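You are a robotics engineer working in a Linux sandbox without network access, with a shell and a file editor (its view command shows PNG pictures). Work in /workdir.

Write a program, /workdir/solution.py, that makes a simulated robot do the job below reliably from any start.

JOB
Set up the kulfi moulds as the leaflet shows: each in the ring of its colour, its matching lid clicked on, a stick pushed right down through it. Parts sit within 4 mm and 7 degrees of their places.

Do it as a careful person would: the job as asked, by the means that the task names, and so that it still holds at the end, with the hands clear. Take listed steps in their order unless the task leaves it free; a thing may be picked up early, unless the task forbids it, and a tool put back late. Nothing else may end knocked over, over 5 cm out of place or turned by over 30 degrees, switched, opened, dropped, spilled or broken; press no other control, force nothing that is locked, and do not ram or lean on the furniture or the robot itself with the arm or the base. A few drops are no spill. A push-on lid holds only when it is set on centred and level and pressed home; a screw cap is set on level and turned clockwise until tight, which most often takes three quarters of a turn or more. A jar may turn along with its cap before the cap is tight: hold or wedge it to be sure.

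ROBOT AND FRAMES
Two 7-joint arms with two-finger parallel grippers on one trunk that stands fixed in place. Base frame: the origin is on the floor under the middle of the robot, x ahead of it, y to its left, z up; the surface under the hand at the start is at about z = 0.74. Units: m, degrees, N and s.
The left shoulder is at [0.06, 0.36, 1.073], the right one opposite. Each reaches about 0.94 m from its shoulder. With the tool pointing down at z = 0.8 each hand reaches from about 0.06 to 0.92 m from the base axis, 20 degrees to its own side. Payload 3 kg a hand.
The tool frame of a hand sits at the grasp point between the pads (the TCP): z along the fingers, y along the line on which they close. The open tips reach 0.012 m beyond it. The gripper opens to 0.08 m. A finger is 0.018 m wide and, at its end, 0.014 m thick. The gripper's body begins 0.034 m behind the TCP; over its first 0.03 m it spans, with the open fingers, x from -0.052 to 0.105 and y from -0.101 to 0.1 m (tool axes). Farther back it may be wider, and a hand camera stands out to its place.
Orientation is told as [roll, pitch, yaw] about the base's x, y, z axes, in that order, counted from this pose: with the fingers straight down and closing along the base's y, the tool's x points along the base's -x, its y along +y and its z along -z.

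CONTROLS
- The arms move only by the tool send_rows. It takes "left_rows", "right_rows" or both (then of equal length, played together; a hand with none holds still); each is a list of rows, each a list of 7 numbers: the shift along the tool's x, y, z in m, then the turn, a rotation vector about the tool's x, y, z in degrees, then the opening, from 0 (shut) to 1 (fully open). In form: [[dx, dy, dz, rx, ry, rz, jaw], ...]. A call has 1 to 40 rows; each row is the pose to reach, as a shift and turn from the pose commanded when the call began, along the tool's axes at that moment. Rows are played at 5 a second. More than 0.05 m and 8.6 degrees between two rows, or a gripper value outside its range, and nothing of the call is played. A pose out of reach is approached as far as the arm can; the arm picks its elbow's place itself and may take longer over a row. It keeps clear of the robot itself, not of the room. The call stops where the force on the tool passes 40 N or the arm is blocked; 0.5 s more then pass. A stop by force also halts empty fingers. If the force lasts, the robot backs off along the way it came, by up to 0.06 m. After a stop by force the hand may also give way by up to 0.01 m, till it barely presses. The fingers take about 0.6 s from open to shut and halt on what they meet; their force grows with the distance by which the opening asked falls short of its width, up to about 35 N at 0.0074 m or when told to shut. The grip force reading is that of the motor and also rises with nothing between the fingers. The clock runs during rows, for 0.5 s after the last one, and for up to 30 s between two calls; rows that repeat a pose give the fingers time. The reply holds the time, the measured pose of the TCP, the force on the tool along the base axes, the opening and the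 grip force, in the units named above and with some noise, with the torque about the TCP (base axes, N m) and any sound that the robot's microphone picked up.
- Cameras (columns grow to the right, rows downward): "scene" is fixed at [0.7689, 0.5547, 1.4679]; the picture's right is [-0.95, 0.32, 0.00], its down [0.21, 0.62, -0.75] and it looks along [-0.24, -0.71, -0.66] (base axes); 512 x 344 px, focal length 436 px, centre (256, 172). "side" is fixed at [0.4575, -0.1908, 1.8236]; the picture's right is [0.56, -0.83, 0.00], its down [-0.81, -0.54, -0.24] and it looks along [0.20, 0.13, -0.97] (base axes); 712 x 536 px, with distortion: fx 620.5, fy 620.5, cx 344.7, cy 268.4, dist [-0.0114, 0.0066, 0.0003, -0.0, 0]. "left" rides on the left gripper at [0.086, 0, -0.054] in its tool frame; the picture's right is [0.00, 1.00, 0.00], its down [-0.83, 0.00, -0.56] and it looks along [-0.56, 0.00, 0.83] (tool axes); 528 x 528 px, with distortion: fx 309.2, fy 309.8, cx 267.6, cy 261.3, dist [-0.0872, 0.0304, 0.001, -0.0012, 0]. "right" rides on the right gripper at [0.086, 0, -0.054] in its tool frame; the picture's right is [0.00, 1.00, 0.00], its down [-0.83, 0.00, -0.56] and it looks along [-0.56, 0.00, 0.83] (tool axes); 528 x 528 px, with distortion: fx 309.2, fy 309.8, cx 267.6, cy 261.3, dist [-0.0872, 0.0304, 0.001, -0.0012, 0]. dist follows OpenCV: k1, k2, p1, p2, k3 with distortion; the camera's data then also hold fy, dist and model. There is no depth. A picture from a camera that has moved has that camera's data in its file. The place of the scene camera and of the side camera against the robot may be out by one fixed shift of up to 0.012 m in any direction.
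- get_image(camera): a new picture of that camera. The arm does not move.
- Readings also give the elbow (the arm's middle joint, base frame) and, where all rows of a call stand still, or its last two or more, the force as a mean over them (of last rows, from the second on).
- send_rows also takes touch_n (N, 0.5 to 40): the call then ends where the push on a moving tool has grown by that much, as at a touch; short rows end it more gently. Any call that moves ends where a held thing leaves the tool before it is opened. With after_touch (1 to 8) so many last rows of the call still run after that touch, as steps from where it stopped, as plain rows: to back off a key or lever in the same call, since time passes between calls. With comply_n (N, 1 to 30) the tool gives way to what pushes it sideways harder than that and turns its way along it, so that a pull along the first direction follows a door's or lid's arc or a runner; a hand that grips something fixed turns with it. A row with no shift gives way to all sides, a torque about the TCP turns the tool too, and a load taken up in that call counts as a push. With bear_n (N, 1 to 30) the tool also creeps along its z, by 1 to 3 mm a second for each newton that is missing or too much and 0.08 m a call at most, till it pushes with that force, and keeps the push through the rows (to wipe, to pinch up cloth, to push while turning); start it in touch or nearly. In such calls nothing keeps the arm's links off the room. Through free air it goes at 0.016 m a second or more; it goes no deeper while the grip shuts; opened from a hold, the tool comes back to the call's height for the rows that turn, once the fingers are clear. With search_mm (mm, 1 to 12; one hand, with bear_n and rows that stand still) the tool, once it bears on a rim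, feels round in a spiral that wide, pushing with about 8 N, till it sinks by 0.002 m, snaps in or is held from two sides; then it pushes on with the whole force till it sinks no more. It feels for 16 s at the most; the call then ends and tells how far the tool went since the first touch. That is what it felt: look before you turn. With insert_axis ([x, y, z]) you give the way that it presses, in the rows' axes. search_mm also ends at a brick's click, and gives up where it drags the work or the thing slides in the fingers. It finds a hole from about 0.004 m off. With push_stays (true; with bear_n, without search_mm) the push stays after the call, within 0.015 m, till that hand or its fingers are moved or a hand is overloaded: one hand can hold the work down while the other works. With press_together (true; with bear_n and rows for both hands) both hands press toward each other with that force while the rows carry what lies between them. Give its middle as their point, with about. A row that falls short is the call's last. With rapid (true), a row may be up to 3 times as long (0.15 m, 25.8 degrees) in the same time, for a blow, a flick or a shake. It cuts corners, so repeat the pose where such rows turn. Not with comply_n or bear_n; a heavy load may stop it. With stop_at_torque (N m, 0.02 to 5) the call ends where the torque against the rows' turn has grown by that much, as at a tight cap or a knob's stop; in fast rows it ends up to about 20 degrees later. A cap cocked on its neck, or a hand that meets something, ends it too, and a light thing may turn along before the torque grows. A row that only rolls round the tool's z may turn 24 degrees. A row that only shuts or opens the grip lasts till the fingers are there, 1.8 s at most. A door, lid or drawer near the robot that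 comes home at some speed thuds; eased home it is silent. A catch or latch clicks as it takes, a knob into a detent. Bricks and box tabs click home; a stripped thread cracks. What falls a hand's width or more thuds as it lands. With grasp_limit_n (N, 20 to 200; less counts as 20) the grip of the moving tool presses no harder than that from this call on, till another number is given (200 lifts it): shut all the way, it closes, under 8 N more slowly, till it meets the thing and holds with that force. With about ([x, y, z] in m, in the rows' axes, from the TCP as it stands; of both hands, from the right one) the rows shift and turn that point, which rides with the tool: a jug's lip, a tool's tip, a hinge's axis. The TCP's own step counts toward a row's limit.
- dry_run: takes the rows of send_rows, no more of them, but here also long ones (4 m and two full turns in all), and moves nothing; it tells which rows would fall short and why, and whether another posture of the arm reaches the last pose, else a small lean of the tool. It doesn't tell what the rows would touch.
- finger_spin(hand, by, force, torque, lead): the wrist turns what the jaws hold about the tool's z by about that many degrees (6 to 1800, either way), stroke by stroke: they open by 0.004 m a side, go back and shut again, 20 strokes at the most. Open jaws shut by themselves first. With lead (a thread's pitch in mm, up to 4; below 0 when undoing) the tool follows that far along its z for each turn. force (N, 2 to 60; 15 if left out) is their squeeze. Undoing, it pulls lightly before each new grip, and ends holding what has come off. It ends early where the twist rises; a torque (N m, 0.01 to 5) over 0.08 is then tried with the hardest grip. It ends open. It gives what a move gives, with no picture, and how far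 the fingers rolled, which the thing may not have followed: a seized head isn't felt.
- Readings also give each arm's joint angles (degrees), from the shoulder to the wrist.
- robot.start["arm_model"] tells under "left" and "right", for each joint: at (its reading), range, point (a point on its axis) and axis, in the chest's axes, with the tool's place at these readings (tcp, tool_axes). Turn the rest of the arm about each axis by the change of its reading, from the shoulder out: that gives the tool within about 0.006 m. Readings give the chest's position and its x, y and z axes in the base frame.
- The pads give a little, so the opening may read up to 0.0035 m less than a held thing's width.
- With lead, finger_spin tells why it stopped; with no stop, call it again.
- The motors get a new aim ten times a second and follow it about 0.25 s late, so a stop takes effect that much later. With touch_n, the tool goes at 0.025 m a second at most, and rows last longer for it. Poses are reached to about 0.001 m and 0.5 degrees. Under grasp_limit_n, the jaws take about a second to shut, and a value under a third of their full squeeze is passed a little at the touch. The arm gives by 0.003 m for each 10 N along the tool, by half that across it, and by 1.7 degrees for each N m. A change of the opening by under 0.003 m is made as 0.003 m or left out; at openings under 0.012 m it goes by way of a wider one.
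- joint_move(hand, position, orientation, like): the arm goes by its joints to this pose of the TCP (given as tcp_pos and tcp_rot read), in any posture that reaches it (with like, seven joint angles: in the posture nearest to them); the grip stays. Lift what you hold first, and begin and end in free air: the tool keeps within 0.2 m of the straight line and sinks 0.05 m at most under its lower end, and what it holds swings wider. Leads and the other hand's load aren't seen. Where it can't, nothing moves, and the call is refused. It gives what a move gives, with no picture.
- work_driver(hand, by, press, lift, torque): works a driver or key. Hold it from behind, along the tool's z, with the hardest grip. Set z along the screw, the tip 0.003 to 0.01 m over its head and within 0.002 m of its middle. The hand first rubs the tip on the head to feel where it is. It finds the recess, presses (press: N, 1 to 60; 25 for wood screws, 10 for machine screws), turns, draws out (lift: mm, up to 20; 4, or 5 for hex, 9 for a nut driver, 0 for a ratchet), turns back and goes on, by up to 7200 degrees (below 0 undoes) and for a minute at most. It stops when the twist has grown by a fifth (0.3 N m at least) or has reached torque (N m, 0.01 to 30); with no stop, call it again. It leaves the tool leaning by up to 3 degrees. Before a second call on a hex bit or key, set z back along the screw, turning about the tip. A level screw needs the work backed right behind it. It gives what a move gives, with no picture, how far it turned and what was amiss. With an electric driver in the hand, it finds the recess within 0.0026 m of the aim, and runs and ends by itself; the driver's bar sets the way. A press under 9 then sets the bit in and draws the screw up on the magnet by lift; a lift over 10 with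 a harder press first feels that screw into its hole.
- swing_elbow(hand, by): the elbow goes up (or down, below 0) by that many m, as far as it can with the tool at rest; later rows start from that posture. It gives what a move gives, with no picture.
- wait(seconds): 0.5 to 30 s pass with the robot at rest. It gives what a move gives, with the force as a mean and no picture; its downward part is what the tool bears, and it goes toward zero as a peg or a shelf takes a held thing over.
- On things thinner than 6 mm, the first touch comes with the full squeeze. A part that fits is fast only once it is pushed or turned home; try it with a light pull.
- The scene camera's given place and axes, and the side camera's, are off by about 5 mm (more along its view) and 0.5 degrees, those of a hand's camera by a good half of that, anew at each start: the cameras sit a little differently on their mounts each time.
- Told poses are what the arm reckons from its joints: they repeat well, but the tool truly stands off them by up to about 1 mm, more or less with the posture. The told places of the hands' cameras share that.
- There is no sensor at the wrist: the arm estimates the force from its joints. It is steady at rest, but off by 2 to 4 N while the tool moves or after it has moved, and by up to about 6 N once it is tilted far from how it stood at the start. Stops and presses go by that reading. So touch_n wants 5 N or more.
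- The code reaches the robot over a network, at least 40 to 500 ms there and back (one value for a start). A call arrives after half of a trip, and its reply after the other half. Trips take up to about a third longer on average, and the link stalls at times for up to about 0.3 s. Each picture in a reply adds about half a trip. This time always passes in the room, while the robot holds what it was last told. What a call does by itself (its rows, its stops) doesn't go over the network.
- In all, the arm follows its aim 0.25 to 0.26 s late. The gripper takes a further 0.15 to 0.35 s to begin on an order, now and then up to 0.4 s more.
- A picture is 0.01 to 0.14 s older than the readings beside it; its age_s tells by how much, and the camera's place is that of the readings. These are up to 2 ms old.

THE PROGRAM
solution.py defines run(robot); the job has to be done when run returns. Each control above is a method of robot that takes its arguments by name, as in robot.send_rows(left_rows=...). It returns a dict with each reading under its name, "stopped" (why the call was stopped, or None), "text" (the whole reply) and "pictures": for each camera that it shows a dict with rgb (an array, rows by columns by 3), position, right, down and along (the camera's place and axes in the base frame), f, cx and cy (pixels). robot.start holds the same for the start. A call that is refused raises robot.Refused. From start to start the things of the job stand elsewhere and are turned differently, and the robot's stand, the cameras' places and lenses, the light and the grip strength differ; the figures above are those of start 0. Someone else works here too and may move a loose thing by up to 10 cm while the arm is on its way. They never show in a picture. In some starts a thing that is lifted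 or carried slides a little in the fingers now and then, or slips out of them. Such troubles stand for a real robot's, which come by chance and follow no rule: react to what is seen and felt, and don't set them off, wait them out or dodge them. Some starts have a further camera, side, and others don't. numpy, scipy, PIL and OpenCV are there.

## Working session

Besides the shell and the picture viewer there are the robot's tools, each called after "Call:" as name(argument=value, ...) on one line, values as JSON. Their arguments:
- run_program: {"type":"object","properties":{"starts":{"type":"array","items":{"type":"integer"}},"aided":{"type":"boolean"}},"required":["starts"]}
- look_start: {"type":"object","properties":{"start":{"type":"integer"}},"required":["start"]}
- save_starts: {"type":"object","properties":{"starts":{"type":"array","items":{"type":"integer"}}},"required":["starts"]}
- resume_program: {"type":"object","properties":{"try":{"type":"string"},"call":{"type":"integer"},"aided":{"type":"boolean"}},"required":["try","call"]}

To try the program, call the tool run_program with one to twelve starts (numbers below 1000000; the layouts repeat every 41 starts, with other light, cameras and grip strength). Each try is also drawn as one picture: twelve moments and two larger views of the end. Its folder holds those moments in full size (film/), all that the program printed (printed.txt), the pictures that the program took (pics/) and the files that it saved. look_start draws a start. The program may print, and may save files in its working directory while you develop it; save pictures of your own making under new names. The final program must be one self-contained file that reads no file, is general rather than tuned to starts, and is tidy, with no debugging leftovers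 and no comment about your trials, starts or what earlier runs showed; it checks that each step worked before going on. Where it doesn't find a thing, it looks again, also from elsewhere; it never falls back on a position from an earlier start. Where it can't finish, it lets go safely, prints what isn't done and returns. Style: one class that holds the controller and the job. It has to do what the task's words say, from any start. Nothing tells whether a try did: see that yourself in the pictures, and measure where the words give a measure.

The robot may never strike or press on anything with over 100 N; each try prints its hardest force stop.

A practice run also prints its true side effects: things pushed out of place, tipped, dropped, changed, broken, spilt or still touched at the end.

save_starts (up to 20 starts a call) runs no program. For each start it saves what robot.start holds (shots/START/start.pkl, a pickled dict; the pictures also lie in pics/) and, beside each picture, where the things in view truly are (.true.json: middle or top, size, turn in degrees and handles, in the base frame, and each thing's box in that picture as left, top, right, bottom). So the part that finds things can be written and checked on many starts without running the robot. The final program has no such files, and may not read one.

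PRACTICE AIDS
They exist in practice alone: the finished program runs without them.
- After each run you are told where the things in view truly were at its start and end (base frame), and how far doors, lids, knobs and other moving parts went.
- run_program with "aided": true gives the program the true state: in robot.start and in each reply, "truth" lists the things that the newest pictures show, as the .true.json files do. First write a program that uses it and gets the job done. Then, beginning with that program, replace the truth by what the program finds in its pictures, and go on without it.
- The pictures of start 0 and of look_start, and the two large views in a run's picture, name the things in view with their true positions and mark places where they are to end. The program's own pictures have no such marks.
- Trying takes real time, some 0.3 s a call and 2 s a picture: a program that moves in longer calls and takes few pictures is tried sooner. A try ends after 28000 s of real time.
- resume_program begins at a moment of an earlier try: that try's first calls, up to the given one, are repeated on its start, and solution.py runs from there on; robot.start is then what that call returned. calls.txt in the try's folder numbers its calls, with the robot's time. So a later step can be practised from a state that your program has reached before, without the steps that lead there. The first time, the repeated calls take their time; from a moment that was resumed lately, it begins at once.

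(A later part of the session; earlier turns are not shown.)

Call:
run_program(starts=[22,24,34,36,38,41,42,43,44,45], aided=true)

```text
start 22: the program ran to its end; ended at 1226 s after 580 calls; force stops 0; side effects: none; picture: runs/016_start22/film.png
truly, at the start (base frame, m): red mould middle [0.735, 0.219, 0.786], turned -151.0 degrees; bamboo stick middle [0.765, 0.14, 0.812], turned -90.0 degrees; yellow mould middle [0.542, 0.274, 0.786], turned -30.0 degrees; bamboo stick middle [0.765, 0.1, 0.812], turned -90.0 degrees; green mould middle [0.701, 0.385, 0.786], turned 170.0 degrees; bamboo stick middle [0.765, 0.06, 0.812], turned -90.0 degrees; blue mould middle [0.78, 0.314, 0.786], turned -82.0 degrees; bamboo stick middle [0.765, 0.02, 0.812], turned -90.0 degrees; pink mould middle [0.546, 0.385, 0.786], turned -61.0 degrees; bamboo stick middle [0.765, -0.02, 0.812], turned -90.0 degrees; purple mould middle [0.627, 0.257, 0.786], turned -167.0 degrees; bamboo stick middle [0.765, -0.06, 0.812], turned -90.0 degrees; red mould lid middle [0.566, -0.24, 0.761], turned -90.0 degrees; yellow mould lid middle [0.786, -0.151, 0.761], turned -155.0 degrees; green mould lid middle [0.653, -0.162, 0.761], turned 145.0 degrees; blue mould lid middle [0.548, -0.162, 0.761], turned 109.0 degrees
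truly, at the end (base frame, m): red mould middle [0.651, 0.108, 0.792], turned -171.0 degrees; bamboo stick middle [0.582, 0.108, 0.82], turned -92.0 degrees; yellow mould middle [0.65, 0.041, 0.792], turned -59.0 degrees; bamboo stick middle [0.582, 0.04, 0.82], turned -58.0 degrees; green mould middle [0.651, -0.027, 0.792], turned -14.0 degrees; bamboo stick middle [0.583, -0.029, 0.82], turned -76.0 degrees; blue mould middle [0.582, 0.108, 0.792], turned 155.0 degrees; bamboo stick middle [0.651, 0.108, 0.82], turned 148.0 degrees; pink mould middle [0.582, 0.04, 0.792], turned -102.0 degrees; bamboo stick middle [0.65, 0.041, 0.82], turned -105.0 degrees; purple mould middle [0.583, -0.029, 0.792], turned -167.0 degrees; bamboo stick middle [0.651, -0.027, 0.82], turned -114.0 degrees; red mould lid middle [0.651, 0.108, 0.834], turned -70.0 degrees; yellow mould lid middle [0.65, 0.041, 0.834], turned -97.0 degrees; green mould lid middle [0.651, -0.027, 0.834], turned 114.0 degrees; blue mould lid middle [0.582, 0.108, 0.834], turned 111.0 degrees
Setback: the green ring's mould slipped out of the fingers
Setback: the blue ring's lid slipped out of the fingers
Setback: the red ring's stick slipped out of the fingers
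Setback: the pink ring's stick slipped out of the fingers
All six moulds are set up.

start 24: the program ran to its end; ended at 1036 s after 573 calls; force stops 0; side effects: none; picture: runs/016_start24/film.png
truly, at the start (base frame, m): red mould middle [0.85, 0.033, 0.786], turned -48.0 degrees; bamboo stick middle [0.815, -0.06, 0.812], turned -90.0 degrees; yellow mould middle [0.584, 0.06, 0.786], turned 3.0 degrees; bamboo stick middle [0.815, -0.1, 0.812], turned -90.0 degrees; green mould middle [0.752, 0.177, 0.786], turned 60.0 degrees; bamboo stick middle [0.815, -0.14, 0.812], turned -90.0 degrees; blue mould middle [0.826, 0.165, 0.786], turned 41.0 degrees; bamboo stick middle [0.815, -0.18, 0.812], turned -90.0 degrees; pink mould middle [0.6, 0.158, 0.786], turned 77.0 degrees; bamboo stick middle [0.815, -0.22, 0.812], turned -90.0 degrees; purple mould middle [0.731, 0.001, 0.786], turned 157.0 degrees; bamboo stick middle [0.815, -0.26, 0.812], turned -90.0 degrees; red mould lid middle [0.616, -0.44, 0.761], turned -90.0 degrees; yellow mould lid middle [0.806, -0.333, 0.761], turned 34.0 degrees; green mould lid middle [0.693, -0.336, 0.761], turned -106.0 degrees; blue mould lid middle [0.616, -0.35, 0.761], turned -90.0 degrees
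truly, at the end (base frame, m): red mould middle [0.701, -0.091, 0.792], turned -48.0 degrees; bamboo stick middle [0.632, -0.092, 0.82], turned -62.0 degrees; yellow mould middle [0.701, -0.16, 0.792], turned -4.0 degrees; bamboo stick middle [0.632, -0.159, 0.82], turned -148.0 degrees; green mould middle [0.701, -0.227, 0.792], turned 45.0 degrees; bamboo stick middle [0.633, -0.227, 0.82], turned -113.0 degrees; blue mould middle [0.633, -0.092, 0.792], turned 85.0 degrees; bamboo stick middle [0.701, -0.091, 0.82], turned -114.0 degrees; pink mould middle [0.632, -0.159, 0.792], turned 76.0 degrees; bamboo stick middle [0.701, -0.16, 0.82], turned -124.0 degrees; purple mould middle [0.633, -0.227, 0.792], turned 154.0 degrees; bamboo stick middle [0.701, -0.227, 0.82], turned -134.0 degrees; red mould lid middle [0.701, -0.091, 0.834], turned -37.0 degrees; yellow mould lid middle [0.701, -0.16, 0.834], turned -17.0 degrees; green mould lid middle [0.701, -0.227, 0.834], turned 154.0 degrees; blue mould lid middle [0.633, -0.092, 0.834], turned -89.0 degrees
Setback: the blue ring's mould slipped out of the fingers
Setback: the green ring's lid slipped out of the fingers
Setback: the yellow ring's lid slipped out of the fingers
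Setback: the pink ring's stick slipped out of the fingers
All six moulds are set up.

start 34: the program ran to its end; ended at 1120 s after 632 calls; force stops 0; side effects: none; picture: runs/016_start34/film.png
truly, at the start (base frame, m): red mould middle [0.803, 0.064, 0.786], turned 166.0 degrees; bamboo stick middle [0.815, -0.01, 0.812], turned -90.0 degrees; yellow mould middle [0.616, 0.08, 0.786], turned -90.0 degrees; bamboo stick middle [0.815, -0.05, 0.812], turned -90.0 degrees; green mould middle [0.72, 0.159, 0.786], turned -139.0 degrees; bamboo stick middle [0.815, -0.09, 0.812], turned -90.0 degrees; blue mould middle [0.831, 0.239, 0.786], turned 111.0 degrees; bamboo stick middle [0.815, -0.13, 0.812], turned -90.0 degrees; pink mould middle [0.632, 0.199, 0.786], turned -7.0 degrees; bamboo stick middle [0.815, -0.17, 0.812], turned -90.0 degrees; purple mould middle [0.685, 0.065, 0.786], turned -141.0 degrees; bamboo stick middle [0.815, -0.21, 0.812], turned -90.0 degrees; red mould lid middle [0.616, -0.39, 0.761], turned -90.0 degrees; yellow mould lid middle [0.809, -0.262, 0.761], turned 158.0 degrees; green mould lid middle [0.686, -0.29, 0.761], turned 158.0 degrees; blue mould lid middle [0.593, -0.309, 0.761], turned -103.0 degrees
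truly, at the end (base frame, m): red mould middle [0.701, -0.041, 0.792], turned 156.0 degrees; bamboo stick middle [0.632, -0.043, 0.82], turned -102.0 degrees; yellow mould middle [0.701, -0.109, 0.792], turned 117.0 degrees; bamboo stick middle [0.632, -0.109, 0.82], turned 104.0 degrees; green mould middle [0.701, -0.178, 0.792], turned -113.0 degrees; bamboo stick middle [0.633, -0.178, 0.82], turned -124.0 degrees; blue mould middle [0.632, -0.042, 0.792], turned 81.0 degrees; bamboo stick middle [0.701, -0.041, 0.82], turned -104.0 degrees; pink mould middle [0.632, -0.11, 0.792], turned -31.0 degrees; bamboo stick middle [0.7, -0.109, 0.82], turned -124.0 degrees; purple mould middle [0.633, -0.178, 0.792], turned -112.0 degrees; bamboo stick middle [0.701, -0.178, 0.82], turned -25.0 degrees; red mould lid middle [0.701, -0.041, 0.834], turned -40.0 degrees; yellow mould lid middle [0.701, -0.109, 0.834], turned 179.0 degrees; green mould lid middle [0.701, -0.178, 0.834], turned 106.0 degrees; blue mould lid middle [0.632, -0.042, 0.834], turned -3.0 degrees
Setback: the green ring's mould slipped out of the fingers
Setback: the pink ring's mould slipped out of the fingers
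Setback: the blue ring's lid slipped out of the fingers
Setback: the green ring's stick slipped out of the fingers
Setback: the red ring's stick slipped out of the fingers
Setback: the pink ring's stick slipped out of the fingers
All six moulds are set up.

start 36: the program ran to its end; ended at 1288 s after 629 calls; force stops 1, the hardest at 40 N; side effects: none; picture: runs/016_start36/film.png
truly, at the start (base frame, m): red mould middle [0.83, 0.163, 0.786], turned -87.0 degrees; bamboo stick middle [0.815, 0.09, 0.812], turned -90.0 degrees; yellow mould middle [0.608, 0.229, 0.786], turned 95.0 degrees; bamboo stick middle [0.815, 0.05, 0.812], turned -90.0 degrees; green mould middle [0.705, 0.337, 0.786], turned 70.0 degrees; bamboo stick middle [0.815, 0.01, 0.812], turned -90.0 degrees; blue mould middle [0.833, 0.302, 0.786], turned 169.0 degrees; bamboo stick middle [0.815, -0.03, 0.812], turned -90.0 degrees; pink mould middle [0.635, 0.301, 0.786], turned 27.0 degrees; bamboo stick middle [0.815, -0.07, 0.812], turned -90.0 degrees; purple mould middle [0.706, 0.18, 0.786], turned -90.0 degrees; bamboo stick middle [0.815, -0.11, 0.812], turned -90.0 degrees; red mould lid middle [0.577, -0.282, 0.761], turned -23.0 degrees; yellow mould lid middle [0.791, -0.164, 0.761], turned 150.0 degrees; green mould lid middle [0.706, -0.2, 0.761], turned -90.0 degrees; blue mould lid middle [0.623, -0.174, 0.761], turned -57.0 degrees
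truly, at the end (base frame, m): red mould middle [0.701, 0.059, 0.792], turned -76.0 degrees; bamboo stick middle [0.633, -0.078, 0.82], turned -102.0 degrees; yellow mould middle [0.7, -0.01, 0.792], turned 113.0 degrees; bamboo stick middle [0.632, -0.009, 0.82], turned -40.0 degrees; green mould middle [0.701, -0.078, 0.792], turned 40.0 degrees; bamboo stick middle [0.701, 0.059, 0.82], turned -87.0 degrees; blue mould middle [0.633, 0.059, 0.792], turned 138.0 degrees; bamboo stick middle [0.633, 0.059, 0.82], turned 139.0 degrees; pink mould middle [0.632, -0.009, 0.792], turned -3.0 degrees; bamboo stick middle [0.7, -0.01, 0.82], turned -94.0 degrees; purple mould middle [0.633, -0.078, 0.792], turned -107.0 degrees; bamboo stick middle [0.701, -0.078, 0.82], turned -101.0 degrees; red mould lid middle [0.701, 0.059, 0.834], turned 8.0 degrees; yellow mould lid middle [0.7, -0.01, 0.834], turned 167.0 degrees; green mould lid middle [0.701, -0.078, 0.834], turned -130.0 degrees; blue mould lid middle [0.633, 0.059, 0.834], turned -78.0 degrees
Setback: the yellow ring's mould slipped out of the fingers
Setback: the red ring's stick slipped out of the fingers
Setback: the purple ring's stick slipped out of the fingers
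Setback: no hand can get at the pink ring's stick
Setback: no hand can get at the pink ring's stick
Setback: the fingers did not close on the pink ring's stick
All six moulds are set up.

start 38: the program ran to its end; ended at 950 s after 558 calls; force stops 0; side effects: none; picture: runs/016_start38/film.png
truly, at the start (base frame, m): red mould middle [0.721, 0.237, 0.786], turned 68.0 degrees; bamboo stick middle [0.765, 0.14, 0.812], turned -90.0 degrees; yellow mould middle [0.566, 0.23, 0.786], turned -90.0 degrees; bamboo stick middle [0.765, 0.1, 0.812], turned -90.0 degrees; green mould middle [0.641, 0.304, 0.786], turned 83.0 degrees; bamboo stick middle [0.765, 0.06, 0.812], turned -90.0 degrees; blue mould middle [0.699, 0.39, 0.786], turned 143.0 degrees; bamboo stick middle [0.765, 0.02, 0.812], turned -90.0 degrees; pink mould middle [0.545, 0.301, 0.786], turned 13.0 degrees; bamboo stick middle [0.765, -0.02, 0.812], turned -90.0 degrees; purple mould middle [0.641, 0.235, 0.786], turned -8.0 degrees; bamboo stick middle [0.765, -0.06, 0.812], turned -90.0 degrees; red mould lid middle [0.566, -0.24, 0.761], turned -90.0 degrees; yellow mould lid middle [0.746, -0.15, 0.761], turned -90.0 degrees; green mould lid middle [0.671, -0.134, 0.761], turned 81.0 degrees; blue mould lid middle [0.586, -0.135, 0.761], turned -39.0 degrees
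truly, at the end (base frame, m): red mould middle [0.65, 0.107, 0.792], turned 40.0 degrees; bamboo stick middle [0.583, 0.108, 0.82], turned -110.0 degrees; yellow mould middle [0.651, 0.04, 0.792], turned -103.0 degrees; bamboo stick middle [0.583, 0.04, 0.82], turned -94.0 degrees; green mould middle [0.651, -0.027, 0.792], turned 95.0 degrees; bamboo stick middle [0.583, -0.029, 0.82], turned -76.0 degrees; blue mould middle [0.583, 0.108, 0.792], turned -36.0 degrees; bamboo stick middle [0.65, 0.107, 0.82], turned -104.0 degrees; pink mould middle [0.583, 0.04, 0.792], turned -15.0 degrees; bamboo stick middle [0.651, 0.04, 0.82], turned -104.0 degrees; purple mould middle [0.583, -0.029, 0.792], turned -15.0 degrees; bamboo stick middle [0.651, -0.027, 0.82], turned -114.0 degrees; red mould lid middle [0.65, 0.107, 0.834], turned -70.0 degrees; yellow mould lid middle [0.651, 0.04, 0.834], turned -102.0 degrees; green mould lid middle [0.651, -0.027, 0.834], turned 32.0 degrees; blue mould lid middle [0.583, 0.108, 0.834], turned -50.0 degrees
Setback: the blue ring's mould slipped out of the fingers
Setback: the pink ring's lid slipped out of the fingers
Setback: the pink ring's lid slipped out of the fingers
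Setback: the blue ring's lid slipped out of the fingers
Setback: the pink ring's stick slipped out of the fingers
Setback: the blue ring's stick slipped out of the fingers
All six moulds are set up.

start 41: the program ran to its end; ended at 929 s after 560 calls; force stops 0; side effects: none; picture: runs/016_start41/film.png
truly, at the start (base frame, m): red mould middle [0.843, 0.001, 0.786], turned 79.0 degrees; bamboo stick middle [0.816, -0.06, 0.811], turned -90.0 degrees; yellow mould middle [0.616, 0.03, 0.786], turned -90.0 degrees; bamboo stick middle [0.816, -0.1, 0.811], turned -90.0 degrees; green mould middle [0.741, 0.068, 0.786], turned -20.0 degrees; bamboo stick middle [0.816, -0.14, 0.811], turned -90.0 degrees; blue mould middle [0.833, 0.107, 0.786], turned 21.0 degrees; bamboo stick middle [0.816, -0.18, 0.811], turned -90.0 degrees; pink mould middle [0.572, 0.163, 0.786], turned -26.0 degrees; bamboo stick middle [0.816, -0.22, 0.811], turned -90.0 degrees; purple mould middle [0.696, -0.012, 0.786], turned -76.0 degrees; bamboo stick middle [0.816, -0.26, 0.811], turned -90.0 degrees; red mould lid middle [0.607, -0.423, 0.761], turned -147.0 degrees; yellow mould lid middle [0.796, -0.35, 0.761], turned -90.0 degrees; green mould lid middle [0.696, -0.397, 0.761], turned -75.0 degrees; blue mould lid middle [0.616, -0.35, 0.761], turned -90.0 degrees
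truly, at the end (base frame, m): red mould middle [0.701, -0.091, 0.792], turned -129.0 degrees; bamboo stick middle [0.632, -0.092, 0.82], turned -92.0 degrees; yellow mould middle [0.701, -0.16, 0.792], turned -79.0 degrees; bamboo stick middle [0.632, -0.16, 0.82], turned -124.0 degrees; green mould middle [0.7, -0.228, 0.792], turned -39.0 degrees; bamboo stick middle [0.633, -0.228, 0.82], turned -124.0 degrees; blue mould middle [0.632, -0.092, 0.792], turned 1.0 degrees; bamboo stick middle [0.701, -0.091, 0.82], turned -114.0 degrees; pink mould middle [0.632, -0.16, 0.792], turned -29.0 degrees; bamboo stick middle [0.701, -0.16, 0.82], turned -124.0 degrees; purple mould middle [0.633, -0.228, 0.792], turned -26.0 degrees; bamboo stick middle [0.7, -0.228, 0.82], turned -134.0 degrees; red mould lid middle [0.701, -0.091, 0.834], turned -88.0 degrees; yellow mould lid middle [0.701, -0.16, 0.834], turned -118.0 degrees; green mould lid middle [0.7, -0.228, 0.834], turned -21.0 degrees; blue mould lid middle [0.632, -0.092, 0.834], turned -90.0 degrees
Setback: the red ring's mould slipped out of the fingers
Setback: the red ring's mould could not be made out in the fingers
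Setback: the red ring's mould could not be made out in the fingers
Setback: the red ring's mould could not be made out in the fingers
Setback: the green ring's lid slipped out of the fingers
Setback: the yellow ring's lid slipped out of the fingers
Setback: the pink ring's lid slipped out of the fingers
Setback: the red ring's stick slipped out of the fingers
All six moulds are set up.

start 42: the program ran to its end; ended at 1501 s after 788 calls; force stops 2, the hardest at 221 N; side effects: none; picture: runs/016_start42/film.png
truly, at the start (base frame, m): red mould middle [0.746, 0.23, 0.786], turned -90.0 degrees; bamboo stick middle [0.765, 0.14, 0.812], turned -90.0 degrees; yellow mould middle [0.543, 0.234, 0.786], turned 28.0 degrees; bamboo stick middle [0.765, 0.1, 0.812], turned -90.0 degrees; green mould middle [0.7, 0.388, 0.786], turned 27.0 degrees; bamboo stick middle [0.765, 0.06, 0.812], turned -90.0 degrees; blue mould middle [0.82, 0.317, 0.786], turned -28.0 degrees; bamboo stick middle [0.765, 0.02, 0.812], turned -90.0 degrees; pink mould middle [0.542, 0.381, 0.786], turned 51.0 degrees; bamboo stick middle [0.765, -0.02, 0.812], turned -90.0 degrees; purple mould middle [0.671, 0.261, 0.786], turned -23.0 degrees; bamboo stick middle [0.765, -0.06, 0.812], turned -90.0 degrees; red mould lid middle [0.566, -0.24, 0.761], turned -90.0 degrees; yellow mould lid middle [0.772, -0.155, 0.761], turned -63.0 degrees; green mould lid middle [0.665, -0.17, 0.761], turned -126.0 degrees; blue mould lid middle [0.566, -0.15, 0.761], turned -90.0 degrees
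truly, at the end (base frame, m): red mould middle [0.651, 0.108, 0.792], turned -112.0 degrees; bamboo stick middle [0.583, 0.04, 0.82], turned -102.0 degrees; yellow mould middle [0.652, 0.039, 0.795], turned 2.0 degrees; bamboo stick middle [0.582, -0.027, 0.82], turned -76.0 degrees; green mould middle [0.65, -0.027, 0.792], turned -4.0 degrees; bamboo stick middle [0.583, 0.109, 0.82], turned 80.0 degrees; blue mould middle [0.583, 0.109, 0.792], turned -112.0 degrees; bamboo stick middle [0.651, 0.108, 0.82], turned -57.0 degrees; pink mould middle [0.583, 0.04, 0.792], turned 13.0 degrees; bamboo stick middle [0.649, 0.046, 0.822], turned -112.0 degrees; purple mould middle [0.582, -0.027, 0.792], turned -42.0 degrees; bamboo stick middle [0.65, -0.027, 0.82], turned -113.0 degrees; red mould lid middle [0.651, 0.108, 0.834], turned -61.0 degrees; yellow mould lid middle [0.648, 0.05, 0.835], turned 51.0 degrees; green mould lid middle [0.65, -0.027, 0.834], turned -147.0 degrees; blue mould lid middle [0.583, 0.109, 0.834], turned -80.0 degrees
Setback: the red ring's mould slipped out of the fingers
Setback: the blue ring's mould slipped out of the fingers
Setback: the yellow ring's lid slipped out of the fingers
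Setback: the red ring's stick slipped out of the fingers
Setback: the purple ring's stick slipped out of the fingers
Setback: the blue ring's stick has shifted in the fingers
Setback: the blue ring's stick has shifted in the fingers
Setback: the blue ring's stick has shifted in the fingers
Setback: the yellow ring's mould was not found

start 43: the program ran to its end; ended at 1182 s after 666 calls; force stops 0; side effects: none; picture: runs/016_start43/film.png
truly, at the start (base frame, m): red mould middle [0.745, 0.059, 0.786], turned -139.0 degrees; bamboo stick middle [0.766, -0.01, 0.811], turned -90.0 degrees; yellow mould middle [0.584, 0.098, 0.786], turned -179.0 degrees; bamboo stick middle [0.766, -0.05, 0.811], turned -90.0 degrees; green mould middle [0.667, 0.225, 0.786], turned 30.0 degrees; bamboo stick middle [0.766, -0.09, 0.811], turned -90.0 degrees; blue mould middle [0.772, 0.147, 0.786], turned 65.0 degrees; bamboo stick middle [0.766, -0.13, 0.811], turned -90.0 degrees; pink mould middle [0.566, 0.17, 0.786], turned -90.0 degrees; bamboo stick middle [0.766, -0.17, 0.811], turned -90.0 degrees; purple mould middle [0.656, 0.08, 0.786], turned -90.0 degrees; bamboo stick middle [0.766, -0.21, 0.811], turned -90.0 degrees; red mould lid middle [0.566, -0.39, 0.761], turned -90.0 degrees; yellow mould lid middle [0.724, -0.296, 0.761], turned -180.0 degrees; green mould lid middle [0.656, -0.272, 0.761], turned 170.0 degrees; blue mould lid middle [0.566, -0.3, 0.761], turned -90.0 degrees
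truly, at the end (base frame, m): red mould middle [0.651, -0.041, 0.792], turned -139.0 degrees; bamboo stick middle [0.583, -0.042, 0.82], turned -42.0 degrees; yellow mould middle [0.65, -0.109, 0.793], turned 148.0 degrees; bamboo stick middle [0.582, -0.11, 0.82], turned -112.0 degrees; green mould middle [0.651, -0.178, 0.792], turned 0.0 degrees; bamboo stick middle [0.582, -0.178, 0.82], turned -124.0 degrees; blue mould middle [0.583, -0.042, 0.792], turned 35.0 degrees; bamboo stick middle [0.651, -0.041, 0.82], turned -17.0 degrees; pink mould middle [0.582, -0.11, 0.792], turned -92.0 degrees; bamboo stick middle [0.652, -0.111, 0.821], turned -104.0 degrees; purple mould middle [0.582, -0.178, 0.792], turned -83.0 degrees; bamboo stick middle [0.651, -0.178, 0.82], turned 84.0 degrees; red mould lid middle [0.651, -0.041, 0.834], turned -49.0 degrees; yellow mould lid middle [0.651, -0.112, 0.834], turned -116.0 degrees; green mould lid middle [0.651, -0.178, 0.834], turned 109.0 degrees; blue mould lid middle [0.583, -0.042, 0.834], turned -90.0 degrees
Setback: the yellow ring's mould slipped out of the fingers
Setback: the purple ring's mould slipped out of the fingers
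Setback: the yellow ring's lid slipped out of the fingers
Setback: the green ring's stick slipped out of the fingers
Setback: the yellow ring's stick slipped out of the fingers
Setback: the red ring's stick slipped out of the fingers
Setback: the pink ring's stick slipped out of the fingers
Setback: the blue ring's stick slipped out of the fingers
All six moulds are set up.

start 44: the program ran to its end; ended at 1026 s after 604 calls; force stops 0; side effects: none; picture: runs/016_start44/film.png
truly, at the start (base frame, m): red mould middle [0.714, 0.092, 0.786], turned 176.0 degrees; bamboo stick middle [0.765, 0.04, 0.812], turned -90.0 degrees; yellow mould middle [0.53, 0.125, 0.786], turned 46.0 degrees; bamboo stick middle [0.765, 0.0, 0.812], turned -90.0 degrees; green mould middle [0.674, 0.251, 0.786], turned -50.0 degrees; bamboo stick middle [0.765, -0.04, 0.812], turned -90.0 degrees; blue mould middle [0.82, 0.238, 0.786], turned 119.0 degrees; bamboo stick middle [0.765, -0.08, 0.812], turned -90.0 degrees; pink mould middle [0.571, 0.261, 0.786], turned -10.0 degrees; bamboo stick middle [0.765, -0.12, 0.812], turned -90.0 degrees; purple mould middle [0.645, 0.1, 0.786], turned 29.0 degrees; bamboo stick middle [0.765, -0.16, 0.812], turned -90.0 degrees; red mould lid middle [0.589, -0.369, 0.761], turned 88.0 degrees; yellow mould lid middle [0.742, -0.202, 0.761], turned 95.0 degrees; green mould lid middle [0.665, -0.225, 0.761], turned 18.0 degrees; blue mould lid middle [0.562, -0.223, 0.761], turned 141.0 degrees
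truly, at the end (base frame, m): red mould middle [0.65, 0.007, 0.792], turned 45.0 degrees; bamboo stick middle [0.582, 0.009, 0.82], turned -102.0 degrees; yellow mould middle [0.651, -0.06, 0.792], turned 47.0 degrees; bamboo stick middle [0.581, -0.059, 0.82], turned -148.0 degrees; green mould middle [0.651, -0.129, 0.792], turned 76.0 degrees; bamboo stick middle [0.582, -0.127, 0.82], turned -19.0 degrees; blue mould middle [0.582, 0.009, 0.792], turned 25.0 degrees; bamboo stick middle [0.651, 0.007, 0.82], turned -114.0 degrees; pink mould middle [0.581, -0.059, 0.792], turned -45.0 degrees; bamboo stick middle [0.651, -0.06, 0.82], turned -16.0 degrees; purple mould middle [0.582, -0.127, 0.792], turned 14.0 degrees; bamboo stick middle [0.651, -0.129, 0.82], turned -124.0 degrees; red mould lid middle [0.65, 0.007, 0.834], turned 128.0 degrees; yellow mould lid middle [0.651, -0.06, 0.834], turned -146.0 degrees; green mould lid middle [0.651, -0.129, 0.834], turned -38.0 degrees; blue mould lid middle [0.582, 0.009, 0.834], turned 128.0 degrees
Setback: the green ring's mould slipped out of the fingers
Setback: the blue ring's mould slipped out of the fingers
Setback: the green ring's stick slipped out of the fingers
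Setback: the yellow ring's stick slipped out of the fingers
Setback: the purple ring's stick slipped out of the fingers
Setback: the pink ring's stick slipped out of the fingers
All six moulds are set up.

start 45: the program ran to its end; ended at 1198 s after 666 calls; force stops 0; side effects: none; picture: runs/016_start45/film.png
truly, at the start (base frame, m): red mould middle [0.77, 0.186, 0.786], turned -11.0 degrees; bamboo stick middle [0.815, 0.09, 0.812], turned -90.0 degrees; yellow mould middle [0.642, 0.154, 0.786], turned -163.0 degrees; bamboo stick middle [0.815, 0.05, 0.812], turned -90.0 degrees; green mould middle [0.719, 0.339, 0.786], turned -139.0 degrees; bamboo stick middle [0.815, 0.01, 0.812], turned -90.0 degrees; blue mould middle [0.804, 0.327, 0.786], turned -48.0 degrees; bamboo stick middle [0.815, -0.03, 0.812], turned -90.0 degrees; pink mould middle [0.602, 0.327, 0.786], turned 115.0 degrees; bamboo stick middle [0.815, -0.07, 0.812], turned -90.0 degrees; purple mould middle [0.681, 0.235, 0.786], turned -116.0 degrees; bamboo stick middle [0.815, -0.11, 0.812], turned -90.0 degrees; red mould lid middle [0.596, -0.255, 0.761], turned -142.0 degrees; yellow mould lid middle [0.838, -0.164, 0.761], turned -112.0 degrees; green mould lid middle [0.725, -0.201, 0.761], turned -5.0 degrees; blue mould lid middle [0.61, -0.174, 0.761], turned -162.0 degrees
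truly, at the end (base frame, m): red mould middle [0.7, 0.058, 0.792], turned -29.0 degrees; bamboo stick middle [0.631, 0.059, 0.82], turned -102.0 degrees; yellow mould middle [0.701, -0.01, 0.792], turned 52.0 degrees; bamboo stick middle [0.633, -0.009, 0.82], turned -40.0 degrees; green mould middle [0.7, -0.078, 0.792], turned -167.0 degrees; bamboo stick middle [0.633, -0.078, 0.82], turned 32.0 degrees; blue mould middle [0.631, 0.059, 0.792], turned -78.0 degrees; bamboo stick middle [0.7, 0.058, 0.82], turned -98.0 degrees; pink mould middle [0.633, -0.01, 0.792], turned 81.0 degrees; bamboo stick middle [0.7, -0.01, 0.82], turned -98.0 degrees; purple mould middle [0.633, -0.078, 0.792], turned -147.0 degrees; bamboo stick middle [0.7, -0.078, 0.82], turned -114.0 degrees; red mould lid middle [0.7, 0.058, 0.834], turned -125.0 degrees; yellow mould lid middle [0.701, -0.01, 0.834], turned -110.0 degrees; green mould lid middle [0.7, -0.078, 0.834], turned 55.0 degrees; blue mould lid middle [0.631, 0.059, 0.834], turned -172.0 degrees
Setback: the yellow ring's mould slipped out of the fingers
Setback: the red ring's mould slipped out of the fingers
Setback: the yellow ring's lid slipped out of the fingers
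Setback: no hand can get at the yellow ring's lid
Setback: no hand can get at the yellow ring's lid
Setback: no hand can get at the yellow ring's lid
Setback: no hand can get at the yellow ring's lid
Setback: no hand can get at the yellow ring's lid
Setback: the yellow ring's lid has shifted in the fingers
Setback: the yellow ring's lid has shifted in the fingers
Setback: the fingers did not close on the yellow ring's lid
Setback: the yellow ring's stick slipped out of the fingers
Setback: the red ring's stick slipped out of the fingers
Setback: the purple ring's stick slipped out of the fingers
Setback: the pink ring's stick slipped out of the fingers
Setback: the blue ring's stick slipped out of the fingers
All six moulds are set up.
```

```bash
cd /workdir; grep -n "STOP" runs/016_start42/log.txt | grep -v "changed by as much" | cut -c1-260; grep -n "SETBACK\|LEANS\|STRAIGHTEN\|UNTWISTED\|HANDOVER\|ASIDE\|DRAG\|SEARCHED\|OFFERED" runs/016_start42/log.txt | sed "s/ring's //g" | awk -F: '$1>600' | cut -c1-190
```

```text
692: 835.9  send l 40 [0.5439, -0.0422, 0.8143] [-180.0, -28.0] F [-1.3, -0.2, -1.5] w 0.08 0.1 q [26.0, 34.0, 14.0, 115.0, -73.0, 26.0, -78.0]   STOP stopped in row 6 (left hand): the force on the tool passed its limit at 221 N (the readings are from after th
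765: 949.8  send l 12 [0.4487, 0.1723, 0.7555] [-122.1, 13.2] F [-0.6, 0.7, -0.4] w 0.0038 29.2 q [46.0, 26.0, -17.0, 141.0, 58.0, 25.0, -147.0] foot [0.4576, 0.1834, 0.7477] 6.0 STOP stopped in row 10 (left hand): the force on the tool passed its limit at 40 
607:SEARCHED purple stick loose [0.6136, 0.0138, 0.7993] lean 89 az -173 err [-0.4, -0.2, 0.3] true tilt 90 10s
687:DRAG 0.0 blue stick loose [0.6136, 0.0138, 0.7993] lean 89 az -173 err [-0.4, -0.2, 0.3] true tilt 90 ('left', 0.08, [0.5583, -0.0396, 0.8163, -180.0, -28.0], [-0.149, -0.0173, 0.0]) 8.7
709:SEARCHED blue stick loose [0.582, 0.0083, 0.8] lean 90 az -170 err [0.0, 0.3, 1.0] true tilt 90 18s
722:HANDOVER
729:OFFERED 1 support 0.83 blue stick held [0.4672, -0.0525, 0.9435] lean 90 az -91 err [-2.8, -9.5, -30.5] true tilt 129
730: 892.0 SETBACK the blue stick has shifted in the fingers
731:HANDOVER
738: 907.7 UNTWISTED left [-53.0, 72.0, 77.0, 139.0, -66.0, 17.0, -25.0] -> [-3.0, -6.0, -1.0, 125.0, -0.0, 62.0, -4.0]
745:OFFERED 1 support 0.86 blue stick held [0.4666, -0.0562, 0.9368] lean 91 az -91 err [-3.4, -24.2, -50.2] true tilt 148
746: 919.0 SETBACK the blue stick has shifted in the fingers
747:HANDOVER
755:OFFERED 1 support 0.74 blue stick held [0.4717, -0.025, 0.9919] lean 22 az -90 err [1.7, 0.0, 0.9] true tilt 158
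756: 931.8 SETBACK the blue stick has shifted in the fingers
757:ASIDE blue stick
760: 939.1 UNTWISTED right [62.0, 10.0, -47.0, 113.0, 32.0, 78.0, -133.0] -> [14.0, -7.0, -18.0, 125.0, -2.0, 61.0, -3.0]
790:SEARCHED blue stick loose [0.5181, -0.0125, 0.745] lean 90 az -90 err [-63.9, 14.5, -75.0] true tilt 0 28s
798:DRAG 0.0 blue stick loose [0.5181, -0.0125, 0.745] lean 90 az -90 err [-63.9, 14.5, -75.0] true tilt 0 ('right', 0.0, [0.52, -0.068, 0.7611, 20.0, 21.0], [-0.0213, -0.0211, 0.0]) 7.7s
830:SEARCHED blue stick loose [0.4231, 0.1312, 0.7413] lean 90 az -122 err [-0.9, 0.2, -0.7] true tilt 90 30s
843:HANDOVER
849:OFFERED 1 support 0.83 blue stick held [0.4685, -0.0031, 0.9412] lean 45 az -90 err [-1.5, 3.9, -0.8] true tilt 135
852:OFFERED 2 support 0.87 blue stick held [0.4708, -0.0046, 0.9424] lean 45 az -90 err [0.8, 2.4, 0.4] true tilt 135
856:OFFERED 2 support 0.82 blue stick held [0.4713, -0.0048, 0.9425] lean 45 az -90 err [1.3, 2.2, 0.5] true tilt 135
867:1115.0 UNTWISTED right [120.0, -26.0, -86.0, 144.0, 42.0, 19.0, -100.0] -> [11.0, -7.0, -15.0, 125.0, -2.0, 61.0, -3.0]
969:1237.3 UNTWISTED left [-74.0, -8.0, 82.0, 142.0, 12.0, 40.0, 50.0] -> [-2.0, -6.0, -2.0, 125.0, -0.0, 62.0, -4.0]
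985:1265.7 UNTWISTED right [-48.0, 44.0, 52.0, 92.0, -38.0, 63.0, -78.0] -> [12.0, -7.0, -16.0, 125.0, -2.0, 62.0, -3.0]
1013:SEARCHED yellow mould lost [0.6514, 0.041, 0.7925] lean 0 az 0 err [-0.6, 2.0, -2.5] true tilt 15 153s
1014:1309.8 SETBACK the yellow mould was not found
1046:1368.3 UNTWISTED left [-35.0, 40.0, 77.0, 122.0, -48.0, 58.0, -66.0] -> [-3.0, -6.0, -2.0, 125.0, -0.0, 62.0, -4.0]
1080:1425.2 UNTWISTED right [-33.0, -0.0, 54.0, 140.0, 0.0, 40.0, -98.0] -> [12.0, -7.0, -16.0, 125.0, -2.0, 62.0, -3.0]
1109:1479.5 UNTWISTED left [-49.0, 44.0, 46.0, 88.0, -34.0, 63.0, -80.0] -> [-0.0, -6.0, -4.0, 125.0, -0.0, 62.0, -4.0]
1126:SEARCHED yellow mould lost [0.8882, -0.0389, 0.794] lean 129 az -15 err [236.2, -77.9, -1.0] true tilt 15 173s
```

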